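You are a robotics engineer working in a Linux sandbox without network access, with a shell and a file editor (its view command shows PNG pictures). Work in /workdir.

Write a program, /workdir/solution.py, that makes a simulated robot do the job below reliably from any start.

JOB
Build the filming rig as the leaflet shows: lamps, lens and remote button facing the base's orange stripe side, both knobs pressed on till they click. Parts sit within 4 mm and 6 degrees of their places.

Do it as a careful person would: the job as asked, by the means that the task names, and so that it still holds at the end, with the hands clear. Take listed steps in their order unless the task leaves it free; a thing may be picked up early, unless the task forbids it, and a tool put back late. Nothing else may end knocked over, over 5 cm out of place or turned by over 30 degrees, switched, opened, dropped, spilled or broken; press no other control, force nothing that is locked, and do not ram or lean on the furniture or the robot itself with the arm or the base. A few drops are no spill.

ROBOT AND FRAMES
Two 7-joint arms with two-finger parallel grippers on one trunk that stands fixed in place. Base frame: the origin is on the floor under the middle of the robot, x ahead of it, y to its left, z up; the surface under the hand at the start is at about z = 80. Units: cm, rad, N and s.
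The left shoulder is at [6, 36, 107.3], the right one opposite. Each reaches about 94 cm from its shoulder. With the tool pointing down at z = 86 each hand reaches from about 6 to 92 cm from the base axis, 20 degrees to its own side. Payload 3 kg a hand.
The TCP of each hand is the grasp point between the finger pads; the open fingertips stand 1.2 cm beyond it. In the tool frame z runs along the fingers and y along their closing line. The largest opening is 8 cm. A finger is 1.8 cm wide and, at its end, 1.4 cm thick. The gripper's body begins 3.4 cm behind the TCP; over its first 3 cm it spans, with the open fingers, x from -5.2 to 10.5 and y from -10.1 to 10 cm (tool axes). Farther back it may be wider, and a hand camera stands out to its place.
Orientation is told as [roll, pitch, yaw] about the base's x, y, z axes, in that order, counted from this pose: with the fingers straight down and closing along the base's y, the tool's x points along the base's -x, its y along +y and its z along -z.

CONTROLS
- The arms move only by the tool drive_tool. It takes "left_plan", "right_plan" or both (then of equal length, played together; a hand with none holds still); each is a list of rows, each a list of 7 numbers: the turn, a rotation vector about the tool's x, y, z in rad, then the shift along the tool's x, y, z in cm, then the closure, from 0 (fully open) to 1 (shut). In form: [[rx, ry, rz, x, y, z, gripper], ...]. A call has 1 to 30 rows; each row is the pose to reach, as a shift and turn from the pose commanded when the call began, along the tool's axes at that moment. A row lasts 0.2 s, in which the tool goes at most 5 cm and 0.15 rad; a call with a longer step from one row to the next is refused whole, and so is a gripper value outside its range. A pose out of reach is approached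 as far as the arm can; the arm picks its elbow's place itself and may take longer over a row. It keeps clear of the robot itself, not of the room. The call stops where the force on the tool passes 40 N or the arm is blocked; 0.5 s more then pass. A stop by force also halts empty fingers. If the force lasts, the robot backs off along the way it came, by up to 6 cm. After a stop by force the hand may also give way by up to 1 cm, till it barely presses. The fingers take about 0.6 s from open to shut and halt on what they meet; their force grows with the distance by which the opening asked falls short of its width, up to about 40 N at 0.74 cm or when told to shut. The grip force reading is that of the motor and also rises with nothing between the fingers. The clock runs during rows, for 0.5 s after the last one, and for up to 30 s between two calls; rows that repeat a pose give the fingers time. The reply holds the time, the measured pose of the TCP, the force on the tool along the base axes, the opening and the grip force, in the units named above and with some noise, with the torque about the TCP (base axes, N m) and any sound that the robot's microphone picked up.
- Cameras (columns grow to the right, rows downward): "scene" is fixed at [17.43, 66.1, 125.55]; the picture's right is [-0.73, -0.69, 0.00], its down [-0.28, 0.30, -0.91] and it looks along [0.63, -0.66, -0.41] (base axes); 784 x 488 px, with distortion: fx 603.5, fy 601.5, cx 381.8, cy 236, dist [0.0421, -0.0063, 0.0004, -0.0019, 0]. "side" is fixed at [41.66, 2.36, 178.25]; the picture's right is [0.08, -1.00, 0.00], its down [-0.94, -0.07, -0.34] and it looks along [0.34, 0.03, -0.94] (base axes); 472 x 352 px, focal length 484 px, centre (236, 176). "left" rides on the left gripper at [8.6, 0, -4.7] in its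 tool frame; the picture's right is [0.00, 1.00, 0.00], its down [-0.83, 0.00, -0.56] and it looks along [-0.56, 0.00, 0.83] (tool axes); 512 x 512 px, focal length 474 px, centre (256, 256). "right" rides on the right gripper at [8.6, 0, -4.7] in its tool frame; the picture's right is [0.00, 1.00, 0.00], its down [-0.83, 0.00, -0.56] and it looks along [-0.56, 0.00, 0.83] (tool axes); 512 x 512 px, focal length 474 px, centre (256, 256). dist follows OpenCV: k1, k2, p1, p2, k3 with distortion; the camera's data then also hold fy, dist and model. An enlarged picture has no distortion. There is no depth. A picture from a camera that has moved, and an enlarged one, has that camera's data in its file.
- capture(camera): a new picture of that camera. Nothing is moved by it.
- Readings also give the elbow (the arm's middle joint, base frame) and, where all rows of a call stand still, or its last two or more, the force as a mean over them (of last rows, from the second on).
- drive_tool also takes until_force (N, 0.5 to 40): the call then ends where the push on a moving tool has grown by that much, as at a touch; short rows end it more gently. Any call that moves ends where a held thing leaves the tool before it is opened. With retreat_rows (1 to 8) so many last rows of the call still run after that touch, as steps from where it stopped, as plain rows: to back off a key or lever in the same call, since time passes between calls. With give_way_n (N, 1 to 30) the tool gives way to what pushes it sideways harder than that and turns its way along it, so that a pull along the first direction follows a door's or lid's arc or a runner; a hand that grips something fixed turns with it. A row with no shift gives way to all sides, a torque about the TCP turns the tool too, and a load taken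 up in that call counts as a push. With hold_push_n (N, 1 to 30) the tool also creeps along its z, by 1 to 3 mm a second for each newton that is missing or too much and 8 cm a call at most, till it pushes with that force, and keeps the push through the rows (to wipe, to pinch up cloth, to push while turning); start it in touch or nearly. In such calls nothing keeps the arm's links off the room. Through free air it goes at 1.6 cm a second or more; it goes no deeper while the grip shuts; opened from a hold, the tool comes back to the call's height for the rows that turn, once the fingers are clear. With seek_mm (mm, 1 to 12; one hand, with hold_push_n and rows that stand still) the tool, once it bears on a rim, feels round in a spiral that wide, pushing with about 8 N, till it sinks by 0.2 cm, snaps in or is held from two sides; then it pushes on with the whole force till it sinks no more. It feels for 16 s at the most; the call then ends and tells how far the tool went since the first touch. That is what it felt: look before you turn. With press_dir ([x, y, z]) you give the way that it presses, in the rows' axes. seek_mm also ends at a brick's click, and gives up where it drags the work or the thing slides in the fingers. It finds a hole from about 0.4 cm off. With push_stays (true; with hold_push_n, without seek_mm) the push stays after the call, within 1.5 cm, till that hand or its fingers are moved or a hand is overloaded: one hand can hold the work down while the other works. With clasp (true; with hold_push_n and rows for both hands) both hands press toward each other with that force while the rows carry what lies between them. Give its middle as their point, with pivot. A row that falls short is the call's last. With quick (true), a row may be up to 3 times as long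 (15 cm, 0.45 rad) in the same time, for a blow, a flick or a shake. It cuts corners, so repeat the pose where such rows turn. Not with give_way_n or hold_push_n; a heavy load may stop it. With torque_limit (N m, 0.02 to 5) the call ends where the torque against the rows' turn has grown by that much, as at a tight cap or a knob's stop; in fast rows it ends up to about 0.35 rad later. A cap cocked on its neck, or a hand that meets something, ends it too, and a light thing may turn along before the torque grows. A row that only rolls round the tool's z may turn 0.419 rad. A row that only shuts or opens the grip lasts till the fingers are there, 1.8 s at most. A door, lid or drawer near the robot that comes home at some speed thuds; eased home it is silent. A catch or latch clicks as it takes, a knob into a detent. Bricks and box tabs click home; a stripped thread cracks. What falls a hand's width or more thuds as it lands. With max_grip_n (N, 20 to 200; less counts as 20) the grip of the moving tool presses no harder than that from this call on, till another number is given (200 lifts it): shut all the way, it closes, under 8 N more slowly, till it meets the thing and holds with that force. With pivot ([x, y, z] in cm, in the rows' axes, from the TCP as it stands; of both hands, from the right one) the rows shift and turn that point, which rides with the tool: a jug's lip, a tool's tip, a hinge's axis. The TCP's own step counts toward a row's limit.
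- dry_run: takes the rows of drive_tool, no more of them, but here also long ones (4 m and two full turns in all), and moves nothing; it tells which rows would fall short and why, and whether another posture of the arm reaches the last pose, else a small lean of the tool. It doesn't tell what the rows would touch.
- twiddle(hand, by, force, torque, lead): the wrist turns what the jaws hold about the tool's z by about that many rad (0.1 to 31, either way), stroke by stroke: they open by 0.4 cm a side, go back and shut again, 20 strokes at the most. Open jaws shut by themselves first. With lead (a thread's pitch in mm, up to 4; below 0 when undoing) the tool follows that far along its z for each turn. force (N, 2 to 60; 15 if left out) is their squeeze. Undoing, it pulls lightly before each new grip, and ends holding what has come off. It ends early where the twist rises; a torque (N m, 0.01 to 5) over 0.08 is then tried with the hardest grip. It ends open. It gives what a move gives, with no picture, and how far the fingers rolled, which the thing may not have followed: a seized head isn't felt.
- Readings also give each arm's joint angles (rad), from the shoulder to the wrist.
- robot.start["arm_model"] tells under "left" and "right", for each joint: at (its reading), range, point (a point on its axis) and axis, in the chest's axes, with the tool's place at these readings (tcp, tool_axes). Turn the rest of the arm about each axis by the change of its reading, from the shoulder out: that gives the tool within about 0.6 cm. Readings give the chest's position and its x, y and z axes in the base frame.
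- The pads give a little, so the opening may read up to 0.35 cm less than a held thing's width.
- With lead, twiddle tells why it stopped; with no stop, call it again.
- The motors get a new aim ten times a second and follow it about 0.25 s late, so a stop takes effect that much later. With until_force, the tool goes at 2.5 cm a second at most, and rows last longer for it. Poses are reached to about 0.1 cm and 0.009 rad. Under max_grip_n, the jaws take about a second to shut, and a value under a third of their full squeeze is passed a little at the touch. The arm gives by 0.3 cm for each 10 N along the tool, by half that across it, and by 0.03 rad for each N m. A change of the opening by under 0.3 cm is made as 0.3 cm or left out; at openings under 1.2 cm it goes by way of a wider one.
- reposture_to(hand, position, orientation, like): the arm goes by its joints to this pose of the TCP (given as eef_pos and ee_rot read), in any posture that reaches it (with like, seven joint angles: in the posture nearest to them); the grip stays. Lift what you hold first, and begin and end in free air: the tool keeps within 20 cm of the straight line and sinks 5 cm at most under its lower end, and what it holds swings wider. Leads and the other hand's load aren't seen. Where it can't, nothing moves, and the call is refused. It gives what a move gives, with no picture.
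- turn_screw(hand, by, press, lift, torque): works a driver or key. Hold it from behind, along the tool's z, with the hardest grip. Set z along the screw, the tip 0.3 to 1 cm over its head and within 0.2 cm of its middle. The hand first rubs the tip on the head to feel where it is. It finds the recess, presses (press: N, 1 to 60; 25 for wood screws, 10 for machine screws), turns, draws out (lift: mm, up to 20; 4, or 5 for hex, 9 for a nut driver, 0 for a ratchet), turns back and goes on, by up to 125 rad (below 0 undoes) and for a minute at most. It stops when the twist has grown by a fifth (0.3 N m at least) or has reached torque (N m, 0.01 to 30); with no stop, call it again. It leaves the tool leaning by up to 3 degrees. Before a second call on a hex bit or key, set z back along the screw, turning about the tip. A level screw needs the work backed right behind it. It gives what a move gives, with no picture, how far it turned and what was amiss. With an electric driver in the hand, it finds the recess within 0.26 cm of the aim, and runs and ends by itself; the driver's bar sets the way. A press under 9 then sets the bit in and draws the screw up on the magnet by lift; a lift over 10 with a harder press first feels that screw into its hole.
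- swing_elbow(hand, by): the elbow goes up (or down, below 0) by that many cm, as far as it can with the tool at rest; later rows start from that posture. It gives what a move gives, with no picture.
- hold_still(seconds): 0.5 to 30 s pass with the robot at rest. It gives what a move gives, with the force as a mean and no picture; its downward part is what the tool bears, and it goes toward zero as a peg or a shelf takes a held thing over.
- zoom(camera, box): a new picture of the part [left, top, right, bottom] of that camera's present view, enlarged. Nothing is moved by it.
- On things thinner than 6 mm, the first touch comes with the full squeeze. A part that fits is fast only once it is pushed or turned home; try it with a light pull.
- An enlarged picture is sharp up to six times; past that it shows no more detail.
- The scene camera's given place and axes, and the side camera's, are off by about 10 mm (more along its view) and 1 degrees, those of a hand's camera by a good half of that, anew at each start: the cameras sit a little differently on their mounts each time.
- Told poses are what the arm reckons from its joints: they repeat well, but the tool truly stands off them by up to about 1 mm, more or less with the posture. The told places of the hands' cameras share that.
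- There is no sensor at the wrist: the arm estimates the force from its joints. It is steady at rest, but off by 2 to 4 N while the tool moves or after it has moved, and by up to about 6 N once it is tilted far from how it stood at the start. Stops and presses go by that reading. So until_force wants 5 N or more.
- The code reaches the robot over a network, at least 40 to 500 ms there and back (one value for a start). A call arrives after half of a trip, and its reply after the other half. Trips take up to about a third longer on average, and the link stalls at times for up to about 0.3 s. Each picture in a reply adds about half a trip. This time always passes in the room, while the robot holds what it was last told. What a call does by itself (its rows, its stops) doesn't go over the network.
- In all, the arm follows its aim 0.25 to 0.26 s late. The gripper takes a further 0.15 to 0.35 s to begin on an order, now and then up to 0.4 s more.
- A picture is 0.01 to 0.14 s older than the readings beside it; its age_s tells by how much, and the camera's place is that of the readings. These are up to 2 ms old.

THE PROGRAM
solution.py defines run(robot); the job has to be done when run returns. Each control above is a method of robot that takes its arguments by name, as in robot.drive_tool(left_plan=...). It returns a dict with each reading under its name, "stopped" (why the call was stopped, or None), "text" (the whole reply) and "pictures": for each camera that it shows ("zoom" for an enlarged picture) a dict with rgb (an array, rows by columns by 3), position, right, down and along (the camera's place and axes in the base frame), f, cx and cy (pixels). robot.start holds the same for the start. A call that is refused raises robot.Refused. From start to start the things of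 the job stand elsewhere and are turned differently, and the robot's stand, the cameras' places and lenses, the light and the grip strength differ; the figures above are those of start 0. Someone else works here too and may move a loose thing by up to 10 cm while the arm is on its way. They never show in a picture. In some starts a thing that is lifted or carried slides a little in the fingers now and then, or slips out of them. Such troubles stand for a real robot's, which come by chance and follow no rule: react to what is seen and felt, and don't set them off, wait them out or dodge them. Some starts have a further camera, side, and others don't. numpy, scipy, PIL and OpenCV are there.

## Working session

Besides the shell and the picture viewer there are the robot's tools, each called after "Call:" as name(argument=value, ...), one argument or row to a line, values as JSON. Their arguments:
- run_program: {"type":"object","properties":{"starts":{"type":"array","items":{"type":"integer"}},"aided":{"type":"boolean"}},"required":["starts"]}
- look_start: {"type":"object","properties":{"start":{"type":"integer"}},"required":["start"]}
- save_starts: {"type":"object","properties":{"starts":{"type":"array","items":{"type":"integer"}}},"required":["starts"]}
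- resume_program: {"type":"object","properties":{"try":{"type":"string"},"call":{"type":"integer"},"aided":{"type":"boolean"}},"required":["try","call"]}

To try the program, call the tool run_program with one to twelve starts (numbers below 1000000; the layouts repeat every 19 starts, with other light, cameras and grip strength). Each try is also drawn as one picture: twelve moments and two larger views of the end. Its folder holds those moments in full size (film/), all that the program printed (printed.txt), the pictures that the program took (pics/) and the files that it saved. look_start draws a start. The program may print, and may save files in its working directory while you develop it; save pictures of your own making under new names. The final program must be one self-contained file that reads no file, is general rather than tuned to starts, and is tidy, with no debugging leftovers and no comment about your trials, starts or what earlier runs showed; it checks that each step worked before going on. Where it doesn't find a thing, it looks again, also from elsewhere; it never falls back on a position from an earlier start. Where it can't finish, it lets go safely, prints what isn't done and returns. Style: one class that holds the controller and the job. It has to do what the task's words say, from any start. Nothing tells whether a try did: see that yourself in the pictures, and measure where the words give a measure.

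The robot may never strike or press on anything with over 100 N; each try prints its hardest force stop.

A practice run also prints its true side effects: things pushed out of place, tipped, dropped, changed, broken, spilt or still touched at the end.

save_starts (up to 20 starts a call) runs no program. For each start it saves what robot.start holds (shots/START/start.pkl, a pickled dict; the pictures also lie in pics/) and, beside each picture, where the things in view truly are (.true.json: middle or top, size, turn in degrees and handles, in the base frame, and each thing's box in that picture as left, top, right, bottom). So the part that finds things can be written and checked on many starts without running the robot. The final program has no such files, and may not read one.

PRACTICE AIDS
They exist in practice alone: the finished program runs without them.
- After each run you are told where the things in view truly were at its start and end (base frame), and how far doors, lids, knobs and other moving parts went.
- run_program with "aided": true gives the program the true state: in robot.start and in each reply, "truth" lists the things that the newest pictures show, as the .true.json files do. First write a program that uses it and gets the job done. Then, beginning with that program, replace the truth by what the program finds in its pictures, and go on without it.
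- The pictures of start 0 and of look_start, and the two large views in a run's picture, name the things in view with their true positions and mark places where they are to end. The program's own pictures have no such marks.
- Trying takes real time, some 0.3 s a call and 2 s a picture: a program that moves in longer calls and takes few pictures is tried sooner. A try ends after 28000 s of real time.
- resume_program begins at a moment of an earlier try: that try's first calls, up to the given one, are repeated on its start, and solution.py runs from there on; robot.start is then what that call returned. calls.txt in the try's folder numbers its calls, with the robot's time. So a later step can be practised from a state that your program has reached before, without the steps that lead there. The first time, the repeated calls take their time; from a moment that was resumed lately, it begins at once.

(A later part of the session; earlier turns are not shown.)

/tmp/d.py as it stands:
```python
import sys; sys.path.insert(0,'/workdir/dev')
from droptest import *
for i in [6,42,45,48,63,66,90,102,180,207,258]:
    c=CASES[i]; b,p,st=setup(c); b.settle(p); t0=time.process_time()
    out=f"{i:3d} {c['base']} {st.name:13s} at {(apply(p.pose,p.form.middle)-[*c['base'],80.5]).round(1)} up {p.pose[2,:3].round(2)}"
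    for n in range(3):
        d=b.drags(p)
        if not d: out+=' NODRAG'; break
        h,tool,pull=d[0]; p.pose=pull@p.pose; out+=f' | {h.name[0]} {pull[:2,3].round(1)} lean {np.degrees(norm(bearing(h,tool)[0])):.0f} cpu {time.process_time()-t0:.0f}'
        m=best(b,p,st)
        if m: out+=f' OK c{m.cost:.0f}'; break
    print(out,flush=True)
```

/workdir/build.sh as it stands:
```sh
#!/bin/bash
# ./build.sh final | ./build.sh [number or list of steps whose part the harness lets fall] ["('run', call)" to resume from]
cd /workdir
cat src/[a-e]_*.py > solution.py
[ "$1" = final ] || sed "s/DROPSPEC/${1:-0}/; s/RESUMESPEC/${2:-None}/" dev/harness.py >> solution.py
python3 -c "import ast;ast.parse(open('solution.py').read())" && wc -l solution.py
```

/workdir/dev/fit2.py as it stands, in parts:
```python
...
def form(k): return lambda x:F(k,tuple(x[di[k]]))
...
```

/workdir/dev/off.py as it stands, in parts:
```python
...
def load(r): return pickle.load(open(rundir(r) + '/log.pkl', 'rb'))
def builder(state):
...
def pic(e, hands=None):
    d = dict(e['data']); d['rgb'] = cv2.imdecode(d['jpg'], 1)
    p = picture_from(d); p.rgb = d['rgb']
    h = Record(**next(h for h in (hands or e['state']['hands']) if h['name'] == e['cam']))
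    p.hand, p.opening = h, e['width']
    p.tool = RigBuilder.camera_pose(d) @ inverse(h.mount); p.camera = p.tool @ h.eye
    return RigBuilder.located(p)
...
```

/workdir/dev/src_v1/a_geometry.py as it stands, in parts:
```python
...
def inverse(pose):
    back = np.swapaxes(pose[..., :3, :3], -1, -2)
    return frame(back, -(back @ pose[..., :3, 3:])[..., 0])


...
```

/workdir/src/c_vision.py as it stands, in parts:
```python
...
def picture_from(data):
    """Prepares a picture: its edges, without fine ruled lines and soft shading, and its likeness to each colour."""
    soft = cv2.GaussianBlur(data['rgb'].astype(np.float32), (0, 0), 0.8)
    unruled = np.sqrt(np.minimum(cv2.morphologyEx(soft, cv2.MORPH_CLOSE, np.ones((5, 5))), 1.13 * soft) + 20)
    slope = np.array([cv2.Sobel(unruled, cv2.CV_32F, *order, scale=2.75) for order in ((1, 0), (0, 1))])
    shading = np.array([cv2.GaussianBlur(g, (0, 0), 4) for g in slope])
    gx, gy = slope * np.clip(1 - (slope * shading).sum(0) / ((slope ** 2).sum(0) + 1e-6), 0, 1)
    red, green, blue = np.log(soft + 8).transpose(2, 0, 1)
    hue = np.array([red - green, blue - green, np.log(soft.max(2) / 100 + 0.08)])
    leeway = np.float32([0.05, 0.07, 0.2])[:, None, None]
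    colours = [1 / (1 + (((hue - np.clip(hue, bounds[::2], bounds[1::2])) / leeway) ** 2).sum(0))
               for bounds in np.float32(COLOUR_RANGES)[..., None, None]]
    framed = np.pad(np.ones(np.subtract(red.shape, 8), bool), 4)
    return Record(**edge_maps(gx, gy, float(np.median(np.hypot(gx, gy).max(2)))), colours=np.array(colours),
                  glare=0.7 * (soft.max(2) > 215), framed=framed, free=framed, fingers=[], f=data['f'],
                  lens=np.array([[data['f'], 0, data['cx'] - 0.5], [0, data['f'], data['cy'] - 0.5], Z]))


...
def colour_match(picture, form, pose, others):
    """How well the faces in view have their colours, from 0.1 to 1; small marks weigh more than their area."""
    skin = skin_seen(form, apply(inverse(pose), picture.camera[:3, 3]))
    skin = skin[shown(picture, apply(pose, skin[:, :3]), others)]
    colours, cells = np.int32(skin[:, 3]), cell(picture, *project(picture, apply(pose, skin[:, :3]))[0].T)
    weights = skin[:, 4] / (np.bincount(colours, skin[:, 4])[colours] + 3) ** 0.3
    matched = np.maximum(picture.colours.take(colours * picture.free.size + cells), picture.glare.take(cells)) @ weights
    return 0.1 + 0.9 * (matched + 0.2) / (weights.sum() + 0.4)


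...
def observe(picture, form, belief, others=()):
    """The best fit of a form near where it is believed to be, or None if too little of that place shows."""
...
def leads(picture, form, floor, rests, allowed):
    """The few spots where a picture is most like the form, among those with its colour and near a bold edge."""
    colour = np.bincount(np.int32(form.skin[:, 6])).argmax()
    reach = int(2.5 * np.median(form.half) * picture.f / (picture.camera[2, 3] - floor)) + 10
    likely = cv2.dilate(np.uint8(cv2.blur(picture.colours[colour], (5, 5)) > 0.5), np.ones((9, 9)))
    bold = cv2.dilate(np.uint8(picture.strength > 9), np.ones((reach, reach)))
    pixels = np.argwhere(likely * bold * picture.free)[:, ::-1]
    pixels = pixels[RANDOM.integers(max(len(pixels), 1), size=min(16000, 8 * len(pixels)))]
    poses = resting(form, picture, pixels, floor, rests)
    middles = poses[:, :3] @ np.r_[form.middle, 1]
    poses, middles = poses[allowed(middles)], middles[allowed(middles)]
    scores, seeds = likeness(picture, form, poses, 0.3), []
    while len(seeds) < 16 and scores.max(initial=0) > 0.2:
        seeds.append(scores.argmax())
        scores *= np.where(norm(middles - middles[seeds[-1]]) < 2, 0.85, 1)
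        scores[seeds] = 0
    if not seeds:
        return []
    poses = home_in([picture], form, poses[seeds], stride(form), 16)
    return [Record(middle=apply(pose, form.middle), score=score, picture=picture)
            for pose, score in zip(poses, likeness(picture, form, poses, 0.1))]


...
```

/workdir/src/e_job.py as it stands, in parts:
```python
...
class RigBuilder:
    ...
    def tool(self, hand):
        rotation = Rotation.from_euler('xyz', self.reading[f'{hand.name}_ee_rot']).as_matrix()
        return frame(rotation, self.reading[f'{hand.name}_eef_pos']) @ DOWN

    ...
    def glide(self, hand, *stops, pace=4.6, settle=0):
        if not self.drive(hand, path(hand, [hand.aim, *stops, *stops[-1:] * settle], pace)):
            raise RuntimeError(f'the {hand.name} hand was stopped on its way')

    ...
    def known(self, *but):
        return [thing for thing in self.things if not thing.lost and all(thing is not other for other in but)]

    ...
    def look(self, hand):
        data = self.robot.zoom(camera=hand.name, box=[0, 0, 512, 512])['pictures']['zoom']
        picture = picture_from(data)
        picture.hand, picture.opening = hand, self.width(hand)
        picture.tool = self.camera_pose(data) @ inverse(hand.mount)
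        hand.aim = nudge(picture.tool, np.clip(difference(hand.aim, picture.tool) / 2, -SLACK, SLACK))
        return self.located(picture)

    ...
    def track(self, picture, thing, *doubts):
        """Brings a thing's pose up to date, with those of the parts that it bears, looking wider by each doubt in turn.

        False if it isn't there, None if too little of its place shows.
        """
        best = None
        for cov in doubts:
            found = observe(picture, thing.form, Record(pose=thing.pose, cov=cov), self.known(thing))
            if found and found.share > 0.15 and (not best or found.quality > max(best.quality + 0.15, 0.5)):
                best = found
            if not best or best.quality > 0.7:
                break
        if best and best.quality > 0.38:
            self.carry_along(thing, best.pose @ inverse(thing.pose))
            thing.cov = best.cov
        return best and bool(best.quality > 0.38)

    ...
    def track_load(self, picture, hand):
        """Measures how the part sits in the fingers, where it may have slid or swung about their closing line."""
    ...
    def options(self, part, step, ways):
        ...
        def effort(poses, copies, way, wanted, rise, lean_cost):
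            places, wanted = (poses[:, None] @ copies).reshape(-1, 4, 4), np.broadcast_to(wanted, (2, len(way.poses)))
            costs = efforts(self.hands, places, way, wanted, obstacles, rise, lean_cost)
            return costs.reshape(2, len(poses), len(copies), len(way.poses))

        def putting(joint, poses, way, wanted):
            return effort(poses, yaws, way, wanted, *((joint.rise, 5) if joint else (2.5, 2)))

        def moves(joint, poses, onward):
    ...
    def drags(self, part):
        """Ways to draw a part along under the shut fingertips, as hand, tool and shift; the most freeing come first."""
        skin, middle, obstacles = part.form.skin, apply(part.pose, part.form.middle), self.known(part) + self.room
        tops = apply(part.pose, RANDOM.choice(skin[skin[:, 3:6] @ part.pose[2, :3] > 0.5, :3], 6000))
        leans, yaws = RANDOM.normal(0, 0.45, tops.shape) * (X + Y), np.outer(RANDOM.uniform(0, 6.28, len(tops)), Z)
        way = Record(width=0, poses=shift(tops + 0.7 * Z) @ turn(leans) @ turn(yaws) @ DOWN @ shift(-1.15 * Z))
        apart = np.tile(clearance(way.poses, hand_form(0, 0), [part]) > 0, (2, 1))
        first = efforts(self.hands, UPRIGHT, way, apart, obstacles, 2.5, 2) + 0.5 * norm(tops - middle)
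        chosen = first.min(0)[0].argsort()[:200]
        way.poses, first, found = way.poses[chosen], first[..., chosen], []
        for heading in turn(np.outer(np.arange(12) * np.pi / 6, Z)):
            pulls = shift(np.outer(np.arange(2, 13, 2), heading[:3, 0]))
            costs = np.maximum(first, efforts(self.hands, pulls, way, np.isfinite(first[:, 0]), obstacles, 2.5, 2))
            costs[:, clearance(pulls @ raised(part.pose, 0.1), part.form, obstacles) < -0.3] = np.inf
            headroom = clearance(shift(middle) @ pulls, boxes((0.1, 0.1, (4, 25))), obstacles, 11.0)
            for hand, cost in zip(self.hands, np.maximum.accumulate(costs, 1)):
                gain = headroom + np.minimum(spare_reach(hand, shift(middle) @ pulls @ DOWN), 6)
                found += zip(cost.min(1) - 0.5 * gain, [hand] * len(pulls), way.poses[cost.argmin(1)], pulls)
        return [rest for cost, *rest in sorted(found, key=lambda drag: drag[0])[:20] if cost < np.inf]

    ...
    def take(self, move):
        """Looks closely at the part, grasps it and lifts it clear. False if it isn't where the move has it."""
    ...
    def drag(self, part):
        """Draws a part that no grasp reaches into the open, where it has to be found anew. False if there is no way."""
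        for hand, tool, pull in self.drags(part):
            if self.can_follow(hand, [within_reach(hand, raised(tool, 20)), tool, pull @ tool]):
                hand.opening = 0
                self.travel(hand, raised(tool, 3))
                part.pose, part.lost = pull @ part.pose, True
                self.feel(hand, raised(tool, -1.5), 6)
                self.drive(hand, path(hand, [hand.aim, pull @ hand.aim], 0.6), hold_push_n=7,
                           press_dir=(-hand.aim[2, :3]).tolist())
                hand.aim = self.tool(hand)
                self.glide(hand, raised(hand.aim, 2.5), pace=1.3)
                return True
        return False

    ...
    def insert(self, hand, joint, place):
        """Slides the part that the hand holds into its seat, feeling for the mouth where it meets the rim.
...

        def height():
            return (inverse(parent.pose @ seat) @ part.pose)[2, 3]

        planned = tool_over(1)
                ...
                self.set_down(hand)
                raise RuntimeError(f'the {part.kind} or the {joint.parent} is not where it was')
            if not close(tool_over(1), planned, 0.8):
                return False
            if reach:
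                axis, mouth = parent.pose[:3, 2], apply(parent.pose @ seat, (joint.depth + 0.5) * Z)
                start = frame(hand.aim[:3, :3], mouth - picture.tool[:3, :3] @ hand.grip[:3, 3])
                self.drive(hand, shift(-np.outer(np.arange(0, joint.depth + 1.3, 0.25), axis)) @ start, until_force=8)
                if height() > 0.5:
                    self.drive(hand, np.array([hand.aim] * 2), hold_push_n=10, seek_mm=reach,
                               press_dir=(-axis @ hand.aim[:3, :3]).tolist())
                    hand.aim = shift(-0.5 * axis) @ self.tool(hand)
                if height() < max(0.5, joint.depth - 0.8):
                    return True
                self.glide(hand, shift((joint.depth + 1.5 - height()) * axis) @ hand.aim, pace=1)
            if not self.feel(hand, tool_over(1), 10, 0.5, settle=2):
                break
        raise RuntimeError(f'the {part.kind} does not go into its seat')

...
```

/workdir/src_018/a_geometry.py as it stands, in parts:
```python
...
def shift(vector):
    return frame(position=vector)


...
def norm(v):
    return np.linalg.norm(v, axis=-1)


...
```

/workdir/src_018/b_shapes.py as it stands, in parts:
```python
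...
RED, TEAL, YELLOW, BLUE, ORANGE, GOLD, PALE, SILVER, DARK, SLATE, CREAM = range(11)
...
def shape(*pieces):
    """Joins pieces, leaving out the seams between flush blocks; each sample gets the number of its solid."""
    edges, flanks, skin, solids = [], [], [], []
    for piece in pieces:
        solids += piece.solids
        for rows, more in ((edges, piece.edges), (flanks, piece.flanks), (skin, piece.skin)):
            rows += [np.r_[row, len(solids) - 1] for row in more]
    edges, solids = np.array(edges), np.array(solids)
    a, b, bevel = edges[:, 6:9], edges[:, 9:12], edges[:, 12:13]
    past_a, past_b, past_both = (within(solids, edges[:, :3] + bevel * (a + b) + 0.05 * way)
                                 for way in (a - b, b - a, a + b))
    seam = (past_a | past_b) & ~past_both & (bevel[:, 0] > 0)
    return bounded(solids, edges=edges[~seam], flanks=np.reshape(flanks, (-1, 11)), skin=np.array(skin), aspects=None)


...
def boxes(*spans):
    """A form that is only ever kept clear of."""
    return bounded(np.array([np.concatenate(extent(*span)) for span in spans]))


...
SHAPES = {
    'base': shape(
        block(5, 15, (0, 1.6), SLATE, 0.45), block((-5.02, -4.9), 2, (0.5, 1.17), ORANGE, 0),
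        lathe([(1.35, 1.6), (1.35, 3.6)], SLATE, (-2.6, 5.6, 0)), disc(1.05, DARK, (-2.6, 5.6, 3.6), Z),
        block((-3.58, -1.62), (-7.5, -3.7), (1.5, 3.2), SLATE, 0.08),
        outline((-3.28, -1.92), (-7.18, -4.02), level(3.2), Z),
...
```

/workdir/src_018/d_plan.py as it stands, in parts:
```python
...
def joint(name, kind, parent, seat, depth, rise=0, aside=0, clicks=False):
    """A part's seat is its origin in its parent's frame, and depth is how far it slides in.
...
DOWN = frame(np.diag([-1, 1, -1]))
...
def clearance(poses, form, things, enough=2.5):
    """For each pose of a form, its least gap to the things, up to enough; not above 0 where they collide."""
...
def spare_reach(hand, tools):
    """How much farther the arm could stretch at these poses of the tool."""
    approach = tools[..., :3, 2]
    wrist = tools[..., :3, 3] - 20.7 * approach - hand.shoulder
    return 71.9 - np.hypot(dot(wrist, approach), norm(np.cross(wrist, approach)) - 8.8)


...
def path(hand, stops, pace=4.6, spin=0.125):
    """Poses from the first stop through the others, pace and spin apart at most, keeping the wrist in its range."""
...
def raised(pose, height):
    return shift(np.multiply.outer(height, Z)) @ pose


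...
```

```bash
cd /workdir && python3 - <<'E'
def sub(path, old, new):
    s = open(path).read(); assert s.count(old) == 1, (path, old[:60], s.count(old)); open(path, 'w').write(s.replace(old, new))
V, J, P, B = 'src/c_vision.py', 'src/e_job.py', 'src/d_plan.py', 'src/b_shapes.py'
sub(V, '''glare=0.7 * (soft.max(2) > 215), framed''', '''brightness=soft.max(2), framed''')
sub(V, '''    """How well the faces in view have their colours, from 0.1 to 1; small marks weigh more than their area."""
''', '''    """How well the faces in view have their colours, from 0.1 to 1; small marks weigh more than their area.

    Glare is excused in part, and so is a paler sheen on a thing that shows its main colour elsewhere.
    """
''')
sub(V, '''    matched = np.maximum(picture.colours.take(colours * picture.free.size + cells), picture.glare.take(cells)) @ weights
    return 0.1 + 0.9 * (matched + 0.2) / (weights.sum() + 0.4)
''', '''    match, brightness = picture.colours.take(colours * picture.free.size + cells), picture.brightness.take(cells)
    sheen = min(1.5 * (match @ weights) / (weights.sum() + 0.4), 0.55) * (colours == form.colour) * (form.colour < PALE)
    excuse = np.where(brightness > 215, 0.7, sheen * (brightness > 125))
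    return 0.1 + 0.9 * (np.maximum(match, excuse) @ weights + 0.2) / (weights.sum() + 0.4)
''')
sub(V, '''    colour = np.bincount(np.int32(form.skin[:, 6])).argmax()
''', '')
sub(V, 'cv2.blur(picture.colours[colour], (5, 5))', 'cv2.blur(picture.colours[form.colour], (5, 5))')
sub(B, '''    edges, solids = np.array(edges), np.array(solids)
''', '''    edges, skin, solids = np.array(edges), np.array(skin), np.array(solids)
''')
sub(B, '''flanks=np.reshape(flanks, (-1, 11)), skin=np.array(skin), aspects=None)''', '''flanks=np.reshape(flanks, (-1, 11)), skin=skin, aspects=None,
                   colour=np.bincount(np.int32(skin[:, 6])).argmax())''')
sub(J, '''            if found and found.share > 0.15 and (not best or found.quality > max(best.quality + 0.15, 0.5)):
                best = found
''', '''            if found and found.share > 0.15:
                if not best or (found.quality > max(best.quality + 0.15, 0.5) and found.evidence > best.evidence):
                    best = found
''')
sub(J, '''            return effort(poses, yaws, way, wanted, *((joint.rise, 5) if joint else (2.5, 2)))
''', '''            if not joint:
                return effort(poses, yaws, way, wanted, 2.5, 2)
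            unsighted = np.maximum(way.poses[:, 2, :3] @ holder.eye[:3, 2] + 0.4, 0)
            return effort(poses, yaws, way, wanted, joint.rise, 5) + 15 * unsighted
''')
sub(J, '''        def height():
            return (inverse(parent.pose @ seat) @ part.pose)[2, 3]
''', '''        def offset():
            return (inverse(parent.pose @ seat) @ part.pose)[:3, 3]
''')
sub(J, '''                if height() > 0.5:
''', '''                if offset()[2] > 0.5:
''')
sub(J, '''                    hand.aim = shift(-0.5 * axis) @ self.tool(hand)
                if height() < max(0.5, joint.depth - 0.8):
                    return True
                self.glide(hand, shift((joint.depth + 1.5 - height()) * axis) @ hand.aim, pace=1)
''', '''                    pressed = shift(-0.5 * axis) @ self.tool(hand)
                    self.track_load(self.look(hand), hand)
                    hand.aim = pressed
                if offset()[2] < max(0.5, joint.depth - 0.8) and norm(offset()[:2]) < 0.8:
                    return True
                self.glide(hand, shift((joint.depth + 1.5 - offset()[2]) * axis) @ hand.aim, pace=1)
''')
sub(J, '''            costs[:, clearance(pulls @ raised(part.pose, 0.1), part.form, obstacles) < -0.3] = np.inf
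            headroom = clearance(shift(middle) @ pulls, boxes((0.1, 0.1, (4, 25))), obstacles, 11.0)
            for hand, cost in zip(self.hands, np.maximum.accumulate(costs, 1)):
                gain = headroom + np.minimum(spare_reach(hand, shift(middle) @ pulls @ DOWN), 6)
''', '''            costs[:, clearance(pulls @ raised(part.pose, 0.1), part.form, obstacles) < -0.3] = np.inf
            room = (clearance(shift(middle) @ pulls, boxes((0.1, 0.1, (4, 25))), obstacles, 11.0)
                    + 3 * clearance(pulls @ part.pose, part.form, self.known(part)))
            for hand, cost in zip(self.hands, np.maximum.accumulate(costs, 1)):
                gain = room + np.minimum(spare_reach(hand, shift(middle) @ pulls @ DOWN), 6)
''')
sub(J, '''path(hand, [hand.aim, pull @ hand.aim], 0.6), hold_push_n=7,''', '''path(hand, [*[hand.aim] * 5, pull @ hand.aim], 0.5), hold_push_n=8,''')
E
grep -n "glare" src/*.py dev/off.py; cat > /tmp/q.py <<'E'
import sys; sys.path.insert(0,'/workdir/dev')
from off import *
L=load('019_start5')
for i in (152,153,107,141):
    e=L['log'][i]; p=pic(e); b=builder(e['state']); f=e['fits'][0]
    r=observe(p,SHAPES[f['kind']],Record(pose=f['prior'],cov=f['cov'])); print(i,f['kind'],round(f['q'],2),round(r.quality,2))
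E
OMP_NUM_THREADS=1 python3 /tmp/q.py; (OMP_NUM_THREADS=1 python3 dev/simplan.py 77.3,5 77.3,-5 | cut -c1-130) & (OMP_NUM_THREADS=1 python3 /tmp/d.py > /tmp/d.out); wait; cat /tmp/d.out
```

```text
152 knob 0.37 0.56
153 knob 0.43 0.64
107 orange filter 0.81 0.88
141 orange filter 0.57 0.58
77.3,5
   microphone     l  1.3 w1.8  [0.  0.  5.9] [-3. -6.] -30 3.0 0.26 -> [-3. -6.] -30 9.9 2.5 cpu 0.4
   remote         r  1.2 w3  [0.  0.  4.2] [ 0. -0.] 0 14.9 1.15 -> [ 0. -0.] 0 3.4 0.3 cpu 0.2
   windshield     r  1.5 w3.4  [0.  0.  3.3] [13. -7.] 60 5.2 1.33 -> [  7. -13.] 30 2.7 0.47 cpu 0.2
   right post     l  1.9 w1.58  [0.  0.  9.3] [ -0. -24.] 0 26.0 2.5 -> [ -0. -24.] 0 3.1 2.5 cpu 0.6
   short post     l  1.2 w1.58  [0.  0.  5.9] [-0. -7.] 0 15.0 0.58 -> [-7.  0.] -90 2.2 1.0 cpu 0.6
   left post      l  0.5 w1.58  [0.  0.  9.3] [ 0. -0.] 0 6.6 2.5 -> [ 0. -0.] 0 4.7 1.65 cpu 0.3
   cradle         l  3.1 w6.2  [0. 0. 3.] [ 0. -7.] -180 2.2 1.3 -> [ 0. -7.] -180 3.5 0.52 cpu 3.2
   camera         r  3.2 w5.38  [-0.3  0.   3.4] [  0. -15.] 0 16.0 0.13 -> [  0. -15.] 0 1.4 0.88 cpu 1.0
   right lamp     l  1.9 w5.6  [0. 0. 5.] [  0. -24.] 0 26.6 1.66 -> [  0. -24.] 0 2.9 2.01 cpu 1.4
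   left lamp      l  0.5 w5.6  [0. 0. 5.] [ 0. -0.] 0 9.4 1.85 -> [ 0. -0.] 0 4.3 2.01 cpu 0.4
   right battery  r  5.7 w1.6 STATION [56. 16. 80.] [0.  0.  4.2] [ 0. -0.] 90 18.9 2.4 -> [ 0. -0.] 135 8.2 2.5 cpu 7.0
   right battery  r  3.1 w3.8  [0.7 0.  4.6] [ 11. -11.] 45 12.4 2.5 -> [  0. -15.] 0 3.4 0.15 cpu 7.3
   left battery   r  4.1 w3.8 STATION [67.  5. 80.] [0.35 0.   4.3 ] [ 0. -0.] 0 19.3 2.5 -> [ 0. -0.] 0 6.9 2.1 cpu 3.5
   left battery   l  1.7 w3.8  [0.7 0.  4.3] [ 0. -7.] 0 13.8 2.1 -> [ 0. -7.] 0 4.1 0.32 cpu 0.6
   orange filter  r  8.2 w0.3 STATION blue filter [0.  0.8 7.9] [15. -0.] 90 3.7 2.5 -> [15. -0.] 90 4.3 0.22 cpu 1.2
   orange filter  l  3.5 w2.4  [0.  0.  7.5] [ -0. -24.] 0 3.9 0.48 -> [ -0. -24.] 0 13.4 0.48 cpu 1.4
   blue filter    r  2.7 w0.3  [0.  0.8 7.9] [15. -0.] 90 10.1 2.5 -> [15. -0.] 90 4.3 0.22 cpu 0.9
   right knob     l  3.2 w1.8  [0.  0.  1.7] [  0. -24.] 0 19.9 0.36 -> [  0. -24.] 0 2.6 0.3 cpu 14.7
   left knob      l  1.4 w1.8  [0.  0.  1.7] [ 0. -0.] 0 19.0 0.55 -> [ 0. -0.] 0 3.7 0.43 cpu 1.6
77.3,-5
   microphone     l  1.8 w1.8  [0.  0.  5.9] [-3. -6.] -30 1.2 0.26 -> [-3. -6.] -30 5.9 2.5 cpu 0.4
   remote         r  1.1 w3  [0.  0.  4.2] [ 0. -0.] 0 17.2 1.15 -> [ 0. -0.] 0 7.4 0.3 cpu 0.2
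   windshield     r  0.8 w3.4  [0.  0.  3.3] [-3. -6.] -30 4.9 1.85 -> [ 0. -7.] 0 5.0 0.8 cpu 0.2
   right post     r  0.9 w1.58  [0.  0.  9.3] [ 0. -7.] 0 2.5 2.5 -> [ 0. -7.] 0 7.2 2.5 cpu 1.7
   short post     l  3.7 w1.58  [0.  0.  6.6] [ -0. -15.] 0 15.2 1.5 -> [ -0. -15.] 0 1.3 0.11 cpu 3.3
   left post      l  0.7 w1.58  [0.  0.  9.3] [-0. -7.] 0 6.9 2.5 -> [-0. -7.] 0 3.9 1.7 cpu 0.4
   cradle         l  3.3 w6.2  [0. 0. 3.] [ -0. -15.] -180 4.0 1.3 -> [ -0. -15.] -180 1.3 0.49 cpu 3.4
   camera         r  1.6 w5.38  [0.  0.  3.4] [ 0. -7.] 0 13.7 0.2 -> [ 0. -7.] 0 3.4 0.94 cpu 0.3
   right lamp     l  2.2 w5.6 STATION [66. -5. 80.] [0. 0. 5.] [ 0. -0.] 0 8.4 1.85 -> [ 0. -0.] 0 7.7 2.1 cpu 2.2
   right lamp     r  0.6 w5.6  [0. 0. 5.] [ 0. -0.] 0 12.8 2.1 -> [ 0. -0.] 0 4.3 2.01 cpu 1.4
   left lamp      l  0.7 w5.6  [0. 0. 5.] [ 0. -7.] 0 20.6 1.77 -> [ 0. -7.] 0 3.5 2.01 cpu 0.4
   right battery  r  4.4 w1.6 STATION [56. -5. 80.] [0.  0.  4.2] [ 0. -0.] 90 19.8 2.4 -> [ 0. -0.] 0 21.4 2.5 cpu 8.2
   right battery  r  1.7 w3.8  [0.7 0.  4.3] [ 0. -7.] 0 21.3 2.5 -> [ 0. -7.] 0 4.1 0.32 cpu 1.5
   left battery   l  3.2 w3.8  [0.7 0.  4.6] [-15.   0.] -90 18.2 2.5 -> [  0. -15.] 0 3.4 0.15 cpu 4.6
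   orange filter  r  5.6 w0.3  [0.  0.8 7.9] [34. -0.] 90 4.8 2.5 -> [34. -0.] 90 2.6 0.19 cpu 1.5
   blue filter    r  2.2 w0.3  [0.  0.  7.9] [ 0. -0.] 90 10.7 2.2 -> [ 0. -0.] 90 5.2 0.13 cpu 1.2
   right knob     l  3.7 w1.8 STATION [56.  6. 80.] [0.  0.  1.7] [ 0. -0.] 0 13.1 0.55 -> [ 0. -0.] -30 21.7 0.56 cpu 14.5
   right knob     r  1.4 w1.8  [0.  0.  1.7] [ 0. -0.] 30 14.8 0.56 -> [ 0. -0.] 0 3.7 0.43 cpu 9.3
   left knob      l  1.7 w1.8  [0.  0.  1.7] [ 0. -7.] 0 21.3 0.47 -> [ 0. -7.] 0 3.0 0.38 cpu 1.3
  6 (77.3, 5) windshield    at [14.2 -4.7  1.2] up [ 1.  0. -0.] NODRAG
 42 (77.3, 5) orange filter at [11.8 -6.3  0.1] up [-1. -0.  0.] NODRAG
 45 (77.3, 5) orange filter at [-1.2 10.2  3.3] up [ 0.75  0.66 -0.  ] | l [-6.9  4. ] lean 28 cpu 2 OK c17
 48 (77.3, 5) blue filter   at [-1.1 -7.1  3.9] up [-0.3   0.95 -0.  ] | r [-0. -6.] lean 39 cpu 2 OK c29
 63 (72.3, 0) windshield    at [ 23.9 -31.7   1.2] up [ 1.  0. -0.] NODRAG
 66 (72.3, 0) right post    at [-3.9 11.2  2.4] up [-0. -1.  0.] | r [-10.   0.] lean 21 cpu 3 OK c5
 90 (72.3, 0) right battery at [ 11.7 -11.9   1.9] up [-0.  1.  0.] | r [-1.  -1.7] lean 22 cpu 1 | r [0. 2.] lean 21 cpu 4 | r [-0. -2.] lean 34 cpu 6
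102 (72.3, 0) right knob    at [ 0.9 17.   0.9] up [1. 0. 0.] | l [2. 0.] lean 27 cpu 3 | l [2. 0.] lean 25 cpu 8 | l [ 3.5 -2. ] lean 29 cpu 13
180 (77.3, -5) cradle        at [13.5 15.1  1.7] up [-0.2  -0.03 -0.98] | l [ 0. 12.] lean 30 cpu 1 OK c16
207 (77.3, -5) blue filter   at [  4.1 -18.4   2.1] up [ 1.  0. -0.] | r [ -0. -12.] lean 20 cpu 4 OK c18
258 (67.3, -10) orange filter at [  2.1 -21.    2.1] up [-1. -0.  0.] | r [ -0. -12.] lean 8 cpu 5 OK c9
```

```bash
cd /workdir && python3 - <<'E'
def sub(path, old, new):
    s = open(path).read(); assert s.count(old) == 1, (path, old[:60], s.count(old)); open(path, 'w').write(s.replace(old, new))
J='src/e_job.py'
sub(J, '''        way.poses, first, found = way.poses[chosen], first[..., chosen], []
''', '''        way.poses, first, lengths, found = way.poses[chosen], first[..., chosen], np.arange(2, 13, 2), []
''')
sub(J, 'shift(np.outer(np.arange(2, 13, 2), heading[:3, 0]))', 'shift(np.outer(lengths, heading[:3, 0]))')
sub(J, '''+ 3 * clearance(pulls @ part.pose, part.form, self.known(part)))''', '''+ 3 * clearance(pulls @ part.pose, part.form, self.known(part)) + 2 * np.minimum(lengths, 8))''')
E
OMP_NUM_THREADS=1 python3 /tmp/d.py | cut -c1-170; ./build.sh 5
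```

```text
  6 (77.3, 5) windshield    at [14.2 -4.7  1.2] up [ 1.  0. -0.] NODRAG
 42 (77.3, 5) orange filter at [11.8 -6.3  0.1] up [-1. -0.  0.] NODRAG
 45 (77.3, 5) orange filter at [-1.2 10.2  3.3] up [ 0.75  0.66 -0.  ] | l [-6.9  4. ] lean 28 cpu 2 OK c17
 48 (77.3, 5) blue filter   at [-1.1 -7.1  3.9] up [-0.3   0.95 -0.  ] | r [-0. -6.] lean 39 cpu 3 OK c29
 63 (72.3, 0) windshield    at [ 23.9 -31.7   1.2] up [ 1.  0. -0.] NODRAG
 66 (72.3, 0) right post    at [-3.9 11.2  2.4] up [-0. -1.  0.] | r [-10.   0.] lean 21 cpu 4 OK c5
 90 (72.3, 0) right battery at [ 11.7 -11.9   1.9] up [-0.  1.  0.] | r [ -0. -12.] lean 35 cpu 1 OK c11
102 (72.3, 0) right knob    at [ 0.9 17.   0.9] up [1. 0. 0.] | l [-8.  0.] lean 25 cpu 3 | l [-12.   0.] lean 10 cpu 9 OK c14
180 (77.3, -5) cradle        at [13.5 15.1  1.7] up [-0.2  -0.03 -0.98] | l [ 0. 12.] lean 30 cpu 1 OK c16
207 (77.3, -5) blue filter   at [  4.1 -18.4   2.1] up [ 1.  0. -0.] | r [ -0. -12.] lean 16 cpu 5 OK c18
258 (67.3, -10) orange filter at [  2.1 -21.    2.1] up [-1. -0.  0.] | r [ -0. -12.] lean 24 cpu 6 OK c9
1724 solution.py
```

Call:
run_program(
  starts=[4,17,14,7,10,13],
  aided=true,
)

```text
start 4: the program ran to its end; ended at 1131 s after 390 calls; force stops 0; side effects: none; picture: runs/020_start4/film.png
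truly, at the start (base frame, cm): rig base middle [72.3, 5.0, 82.5], turned -90.0 degrees; long post middle [62.3, 25.5, 86.4], turned -90.0 degrees; long post middle [74.3, 25.5, 86.4], turned -90.0 degrees; short post middle [68.3, 25.5, 84.4], turned -90.0 degrees; lamp head middle [63.0, 34.0, 84.0], turned -90.0 degrees; battery pack middle [51.7, -22.6, 80.8], turned 131.0 degrees; orange filter middle [77.0, -16.5, 84.8], turned -90.0 degrees; lamp head middle [73.0, 34.0, 84.0], turned -90.0 degrees; battery pack middle [51.3, -13.9, 82.6], turned 162.0 degrees; blue filter middle [70.5, -16.5, 84.8], turned -90.0 degrees; camera cradle middle [81.8, 36.0, 82.2], turned -90.0 degrees; pocket camera middle [69.9, -28.0, 82.8], turned -90.0 degrees; stick microphone middle [80.3, 25.5, 84.5], turned -90.0 degrees; microphone windshield middle [78.8, -28.0, 82.6], turned -90.0 degrees; shutter remote middle [63.8, -16.5, 83.5], turned -90.0 degrees; lamp knob middle [62.3, 41.0, 81.2], turned -90.0 degrees
truly, at the end (base frame, cm): rig base middle [72.3, 5.0, 82.5], turned -90.0 degrees; long post middle [74.1, -6.0, 87.6], turned -90.0 degrees; long post middle [74.1, 16.0, 87.6], turned -90.0 degrees; short post middle [74.1, 5.0, 85.6], turned -90.0 degrees; lamp head middle [63.0, 34.0, 84.0], turned -90.0 degrees; battery pack middle [51.7, -22.6, 80.8], turned 131.0 degrees; orange filter middle [77.0, -16.5, 84.8], turned -90.0 degrees; lamp head middle [73.0, 34.0, 84.0], turned -90.0 degrees; battery pack middle [51.3, -13.9, 82.6], turned 162.0 degrees; blue filter middle [69.8, -15.9, 85.2], turned -92.0 degrees; camera cradle middle [74.1, 5.0, 89.0], turned -91.0 degrees; pocket camera middle [69.4, -29.5, 82.3], turned 103.0 degrees; stick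 microphone middle [69.7, 10.6, 85.7], turned 123.0 degrees; microphone windshield middle [69.7, 10.6, 88.7], turned -123.0 degrees; shutter remote middle [69.7, -0.6, 84.7], turned -90.0 degrees; lamp knob middle [62.3, 41.0, 81.2], turned -90.0 degrees
Setback: the microphone slipped out of the fingers.
Setback: no grasp brings the microphone to its place.
Setback: the fingers do not get round the microphone.
Setback: the fingers do not get round the microphone.
Setback: the short post slipped out of the fingers.
Setback: the camera slipped out of the fingers.
Setback: the right hand was stopped on its way.
Setback: the right hand was stopped on its way.
Setback: the right hand was stopped on its way.
Setback: the right hand was stopped on its way.
Setback: the right hand was stopped on its way.
Setback: the right hand was stopped on its way.
Setback: the right hand was stopped on its way.
Setback: the right hand was stopped on its way.
Setback: the right hand was stopped on its way.
Setback: the right hand was stopped on its way.
Stopped: too many setbacks.
Not done: camera, right lamp, left lamp, right battery, left battery, orange filter, blue filter, right knob, left knob.
time 1131.0 done 7

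start 17: the program ran to its end; ended at 2320 s after 838 calls; force stops 0; side effects: none; picture: runs/020_start17/film.png
truly, at the start (base frame, cm): rig base middle [77.3, -5.0, 82.5], turned -90.0 degrees; long post middle [67.3, 15.5, 86.4], turned -90.0 degrees; long post middle [79.3, 15.5, 86.4], turned -90.0 degrees; short post middle [73.3, 15.5, 84.4], turned -90.0 degrees; lamp head middle [68.0, 24.0, 84.0], turned -90.0 degrees; battery pack middle [57.3, -25.2, 82.6], turned -33.0 degrees; orange filter middle [82.0, -26.5, 84.8], turned -90.0 degrees; lamp head middle [78.0, 24.0, 84.0], turned -90.0 degrees; battery pack middle [53.8, -34.1, 82.6], turned 151.0 degrees; blue filter middle [75.5, -26.5, 84.8], turned -90.0 degrees; camera cradle middle [86.8, 26.0, 82.2], turned -90.0 degrees; pocket camera middle [74.9, -38.0, 82.8], turned -90.0 degrees; stick microphone middle [85.3, 15.5, 84.5], turned -90.0 degrees; microphone windshield middle [83.8, -38.0, 82.6], turned -90.0 degrees; shutter remote middle [68.8, -26.5, 83.5], turned -90.0 degrees; lamp knob middle [67.3, 31.0, 81.2], turned -90.0 degrees
truly, at the end (base frame, cm): rig base middle [77.4, -5.0, 82.5], turned -90.0 degrees; long post middle [79.3, -16.0, 87.6], turned -90.0 degrees; long post middle [79.4, 6.0, 87.6], turned -90.0 degrees; short post middle [79.2, -5.0, 85.6], turned -180.0 degrees; lamp head middle [80.3, 5.9, 94.4], turned -90.0 degrees; battery pack middle [81.8, -16.0, 93.8], turned -90.0 degrees; orange filter middle [78.2, 6.0, 95.3], turned -90.0 degrees; lamp head middle [80.2, -16.0, 94.4], turned -90.0 degrees; battery pack middle [81.8, 5.9, 93.8], turned 90.0 degrees; blue filter middle [78.2, -16.0, 95.3], turned -90.0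 degrees; camera cradle middle [79.2, -5.0, 89.0], turned -89.0 degrees; pocket camera middle [78.9, -5.0, 91.9], turned -89.0 degrees; stick microphone middle [74.8, 0.6, 85.7], turned -56.0 degrees; microphone windshield middle [74.8, 0.6, 88.7], turned -62.0 degrees; shutter remote middle [74.8, -10.6, 84.7], turned -90.0 degrees; lamp knob middle [79.9, -16.0, 97.9], turned -143.0 degrees
Setback: the microphone slipped out of the fingers.
Setback: the camera slipped out of the fingers.
Setback: the lamp slipped out of the fingers.
Setback: the battery slipped out of the fingers.
Setback: the knob slipped out of the fingers.
Setback: the knob does not go into its seat.
Setback: the knob does not go into its seat.
Setback: the knob does not go into its seat.
Setback: the knob does not go into its seat.
Setback: the knob does not go into its seat.
Setback: the knob does not go into its seat.
Setback: the knob does not go into its seat.
Setback: the knob does not go into its seat.
Setback: the knob does not go into its seat.
Setback: the knob does not go into its seat.
Setback: the knob does not go into its seat.
Stopped: too many setbacks.
Not done: left knob.
time 2319.6 done 15

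start 14: the program ran to its end; ended at 1309 s after 499 calls; force stops 0; side effects: none; picture: runs/020_start14/film.png
truly, at the start (base frame, cm): rig base middle [72.3, 0.0, 82.5], turned -90.0 degrees; long post middle [62.3, 20.5, 86.4], turned -90.0 degrees; long post middle [74.3, 20.5, 86.4], turned -90.0 degrees; short post middle [68.3, 20.5, 84.4], turned -90.0 degrees; lamp head middle [63.0, 29.0, 84.0], turned -90.0 degrees; battery pack middle [61.8, -30.0, 83.1], turned -90.0 degrees; orange filter middle [77.0, -21.5, 84.8], turned -90.0 degrees; lamp head middle [73.0, 29.0, 84.0], turned -90.0 degrees; battery pack middle [50.6, -28.4, 82.6], turned -73.0 degrees; blue filter middle [70.5, -21.5, 84.8], turned -90.0 degrees; camera cradle middle [81.8, 31.0, 82.2], turned -90.0 degrees; pocket camera middle [69.9, -33.0, 82.8], turned -90.0 degrees; stick microphone middle [80.3, 20.5, 84.5], turned -90.0 degrees; microphone windshield middle [78.8, -33.0, 82.6], turned -90.0 degrees; shutter remote middle [63.8, -21.5, 83.5], turned -90.0 degrees; lamp knob middle [62.3, 36.0, 81.2], turned -90.0 degrees
truly, at the end (base frame, cm): rig base middle [72.3, 0.0, 82.5], turned -90.0 degrees; long post middle [74.1, 11.0, 87.6], turned 0.0 degrees; long post middle [74.2, -11.0, 87.6], turned -90.0 degrees; short post middle [74.1, 0.0, 85.6], turned -180.0 degrees; lamp head middle [75.0, -11.0, 94.4], turned -90.0 degrees; battery pack middle [61.8, -30.0, 83.1], turned -90.0 degrees; orange filter middle [77.0, -21.5, 84.8], turned -90.0 degrees; lamp head middle [74.7, 11.0, 94.4], turned -90.0 degrees; battery pack middle [76.5, -11.0, 93.8], turned -90.0 degrees; blue filter middle [70.5, -21.5, 84.8], turned -90.0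 degrees; camera cradle middle [74.1, 0.0, 89.0], turned -89.0 degrees; pocket camera middle [73.7, 0.0, 91.9], turned -89.0 degrees; stick microphone middle [69.7, 5.6, 85.7], turned -98.0 degrees; microphone windshield middle [69.6, 5.6, 88.7], turned -65.0 degrees; shutter remote middle [69.7, -5.6, 84.7], turned -90.0 degrees; lamp knob middle [62.3, 36.0, 81.2], turned -90.0 degrees
Setback: the microphone slipped out of the fingers.
Setback: the remote slipped out of the fingers.
Setback: the long post slipped out of the fingers.
Setback: the fingers do not get round the long post.
Setback: the fingers do not get round the long post.
Setback: the fingers do not get round the long post.
Setback: the fingers do not get round the long post.
Setback: the long post slipped out of the fingers.
Setback: the fingers do not get round the long post.
Setback: the fingers do not get round the long post.
Setback: the fingers do not get round the long post.
Setback: the fingers do not get round the long post.
Setback: the fingers do not get round the long post.
Setback: the fingers do not get round the long post.
Setback: the lamp slipped out of the fingers.
Setback: the battery slipped out of the fingers.
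Stopped: too many setbacks.
Not done: left battery, orange filter, blue filter, right knob, left knob.
time 1309.1 done 11

start 7: the program ran to its end; ended at 1352 s after 508 calls; force stops 0; side effects: none; picture: runs/020_start7/film.png
truly, at the start (base frame, cm): rig base middle [67.3, -10.0, 82.5], turned -90.0 degrees; long post middle [57.3, 10.5, 86.4], turned -90.0 degrees; long post middle [69.3, 10.5, 86.4], turned -90.0 degrees; short post middle [63.3, 10.5, 84.4], turned -90.0 degrees; lamp head middle [44.8, 3.7, 83.5], turned 134.0 degrees; battery pack middle [36.6, -32.7, 82.6], turned -55.0 degrees; orange filter middle [72.0, -31.5, 84.8], turned -90.0 degrees; lamp head middle [68.0, 19.0, 84.0], turned -90.0 degrees; battery pack middle [56.8, -46.0, 83.1], turned -90.0 degrees; blue filter middle [65.5, -31.5, 84.8], turned -90.0 degrees; camera cradle middle [76.8, 21.0, 82.2], turned -90.0 degrees; pocket camera middle [64.9, -43.0, 82.8], turned -90.0 degrees; stick microphone middle [75.3, 10.5, 84.5], turned -90.0 degrees; microphone windshield middle [73.8, -43.0, 82.6], turned -90.0 degrees; shutter remote middle [58.8, -31.5, 83.5], turned -90.0 degrees; lamp knob middle [57.3, 26.0, 81.2], turned -90.0 degrees
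truly, at the end (base frame, cm): rig base middle [67.3, -10.0, 82.5], turned -90.0 degrees; long post middle [69.2, -21.0, 87.6], turned 180.0 degrees; long post middle [69.2, 1.0, 87.6], turned -90.0 degrees; short post middle [69.1, -10.0, 85.6], turned 180.0 degrees; lamp head middle [70.1, -21.0, 94.4], turned -90.0 degrees; battery pack middle [71.7, 1.0, 93.8], turned -90.0 degrees; orange filter middle [68.1, 1.0, 95.3], turned -90.0 degrees; lamp head middle [70.1, 1.0, 94.4], turned -90.0 degrees; battery pack middle [71.7, -21.0, 93.8], turned -90.0 degrees; blue filter middle [68.1, -21.1, 95.3], turned -90.0 degrees; camera cradle middle [69.1, -10.0, 89.0], turned 90.0 degrees; pocket camera middle [68.7, -10.0, 91.9], turned -91.0 degrees; stick microphone middle [64.7, -4.4, 85.7], turned -81.0 degrees; microphone windshield middle [64.7, -4.4, 88.7], turned -71.0 degrees; shutter remote middle [64.7, -15.6, 84.7], turned 90.0 degrees; lamp knob middle [69.8, -21.0, 97.9], turned -156.0 degrees
Setback: the remote slipped out of the fingers.
Setback: the remote or the base is not where it was.
Setback: the remote or the base is not where it was.
Setback: the short post slipped out of the fingers.
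Setback: the battery slipped out of the fingers.
Setback: the blue filter slipped out of the fingers.
Setback: the knob slipped out of the fingers.
The rig is built.
time 1351.7 done 16

start 10: the program ran to its end; ended at 667 s after 250 calls; force stops 0; side effects: none; picture: runs/020_start10/film.png
truly, at the start (base frame, cm): rig base middle [72.3, -5.0, 82.5], turned -90.0 degrees; long post middle [62.3, 15.5, 86.4], turned -90.0 degrees; long post middle [74.3, 15.5, 86.4], turned -90.0 degrees; short post middle [68.3, 15.5, 84.4], turned -90.0 degrees; lamp head middle [63.0, 24.0, 84.0], turned -90.0 degrees; battery pack middle [61.8, -35.0, 83.1], turned -90.0 degrees; orange filter middle [77.0, -26.5, 84.8], turned -90.0 degrees; lamp head middle [73.0, 24.0, 84.0], turned -90.0 degrees; battery pack middle [61.8, -41.0, 83.1], turned -90.0 degrees; blue filter middle [70.5, -26.5, 84.8], turned -90.0 degrees; camera cradle middle [81.8, 26.0, 82.2], turned -90.0 degrees; pocket camera middle [69.9, -38.0, 82.8], turned -90.0 degrees; stick microphone middle [80.3, 15.5, 84.5], turned -90.0 degrees; microphone windshield middle [78.8, -38.0, 82.6], turned -90.0 degrees; shutter remote middle [63.8, -26.5, 83.5], turned -90.0 degrees; lamp knob middle [62.3, 31.0, 81.2], turned -90.0 degrees
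truly, at the end (base frame, cm): rig base middle [72.3, -5.0, 82.5], turned -90.0 degrees; long post middle [74.1, -16.0, 87.6], turned -180.0 degrees; long post middle [74.1, 6.0, 87.6], turned -90.0 degrees; short post middle [74.1, -5.0, 85.6], turned 180.0 degrees; lamp head middle [63.0, 24.0, 84.0], turned -90.0 degrees; battery pack middle [61.8, -35.0, 83.1], turned -90.0 degrees; orange filter middle [77.0, -26.5, 84.8], turned -90.0 degrees; lamp head middle [73.0, 24.0, 84.0], turned -90.0 degrees; battery pack middle [61.8, -41.0, 83.1], turned -90.0 degrees; blue filter middle [70.5, -26.5, 84.8], turned -90.0 degrees; camera cradle middle [74.1, -5.1, 89.0], turned -90.0 degrees; pocket camera middle [70.0, -37.9, 82.8], turned -90.0 degrees; stick microphone middle [69.7, 0.6, 85.7], turned -42.0 degrees; microphone windshield middle [69.6, 0.6, 88.7], turned -133.0 degrees; shutter remote middle [69.7, -10.6, 84.7], turned -90.0 degrees; lamp knob middle [62.3, 31.0, 81.2], turned -90.0 degrees
Setback: the microphone slipped out of the fingers.
Setback: the windshield slipped out of the fingers.
Setback: the camera slipped out of the fingers.
Setback: the right hand was stopped on its way.
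Setback: the right hand was stopped on its way.
Setback: the right hand was stopped on its way.
Setback: the right hand was stopped on its way.
Setback: the right hand was stopped on its way.
Setback: the right hand was stopped on its way.
Setback: the right hand was stopped on its way.
Setback: the right hand was stopped on its way.
Setback: the right hand was stopped on its way.
Setback: the right hand was stopped on its way.
Setback: the right hand was stopped on its way.
Setback: the right hand was stopped on its way.
Setback: the right hand was stopped on its way.
Stopped: too many setbacks.
Not done: camera, right lamp, left lamp, right battery, left battery, orange filter, blue filter, right knob, left knob.
time 666.7 done 7

start 13: the program ran to its end; ended at 2023 s after 687 calls; force stops 0; side effects: none; picture: runs/020_start13/film.png
truly, at the start (base frame, cm): rig base middle [77.3, 5.0, 82.5], turned -90.0 degrees; long post middle [67.3, 25.5, 86.4], turned -90.0 degrees; long post middle [79.3, 25.5, 86.4], turned -90.0 degrees; short post middle [73.3, 25.5, 84.4], turned -90.0 degrees; lamp head middle [68.0, 34.0, 84.0], turned -90.0 degrees; battery pack middle [66.8, -25.0, 83.1], turned -90.0 degrees; orange filter middle [82.0, -16.5, 84.8], turned -90.0 degrees; lamp head middle [78.0, 34.0, 84.0], turned -90.0 degrees; battery pack middle [66.8, -31.0, 83.1], turned -90.0 degrees; blue filter middle [75.5, -16.5, 84.8], turned -90.0 degrees; camera cradle middle [86.8, 36.0, 82.2], turned -90.0 degrees; pocket camera middle [74.9, -28.0, 82.8], turned -90.0 degrees; stick microphone middle [85.3, 25.5, 84.5], turned -90.0 degrees; microphone windshield middle [83.8, -28.0, 82.6], turned -90.0 degrees; shutter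 remote middle [68.8, -16.5, 83.5], turned -90.0 degrees; lamp knob middle [67.3, 41.0, 81.2], turned -90.0 degrees
truly, at the end (base frame, cm): rig base middle [77.3, 5.0, 82.5], turned -90.0 degrees; long post middle [79.0, -6.1, 85.7], turned -92.0 degrees; long post middle [79.3, 16.0, 87.6], turned -90.0 degrees; short post middle [79.2, 5.0, 85.6], turned 180.0 degrees; lamp head middle [86.5, -6.3, 83.3], turned -92.0 degrees; battery pack middle [87.3, -6.3, 81.7], turned -93.0 degrees; orange filter middle [78.1, 16.1, 95.3], turned -90.0 degrees; lamp head middle [80.2, 16.0, 94.4], turned -90.0 degrees; battery pack middle [81.7, 16.0, 93.8], turned -90.0 degrees; blue filter middle [82.4, -12.2, 82.0], turned -91.0 degrees; camera cradle middle [79.2, 5.1, 89.0], turned -90.0 degrees; pocket camera middle [78.8, 5.1, 91.9], turned -90.0 degrees; stick microphone middle [74.7, 10.6, 85.7], turned -113.0 degrees; microphone windshield middle [74.7, 10.7, 88.7], turned -98.0 degrees; shutter remote middle [74.7, -0.6, 84.7], turned -90.0 degrees; lamp knob middle [67.3, 41.0, 81.2], turned -90.0 degrees
Setback: the microphone slipped out of the fingers.
Setback: the remote slipped out of the fingers.
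Setback: the long post does not go into its seat.
Setback: the fingers missed the cradle.
Setback: the lamp slipped out of the fingers.
Setback: the blue filter slipped out of the fingers.
Setback: no grasp brings the blue filter to its place.
Setback: no grasp brings the blue filter to its place.
Setback: no grasp brings the blue filter to its place.
Setback: no grasp brings the blue filter to its place.
Setback: no grasp brings the blue filter to its place.
Setback: the blue filter does not seem to be in its seat.
Setback: the blue filter does not seem to be in its seat.
Setback: the right hand was stopped on its way.
Setback: the right hand was stopped on its way.
Setback: the right hand was stopped on its way.
Stopped: too many setbacks.
Not done: right lamp, right battery, blue filter, right knob, left knob.
time 2023.2 done 11
```

```bash
cd /workdir && for s in 4 10; do echo == $s; awk '/DROP camera/{f=1} f' runs/020_start$s/trace.txt | grep -vE "obs|trk|reject|picture|pick" | cut -c1-230 | awk '/FOUND/{g=1} g' | head -12; done
```

```text
== 4
== 10
```

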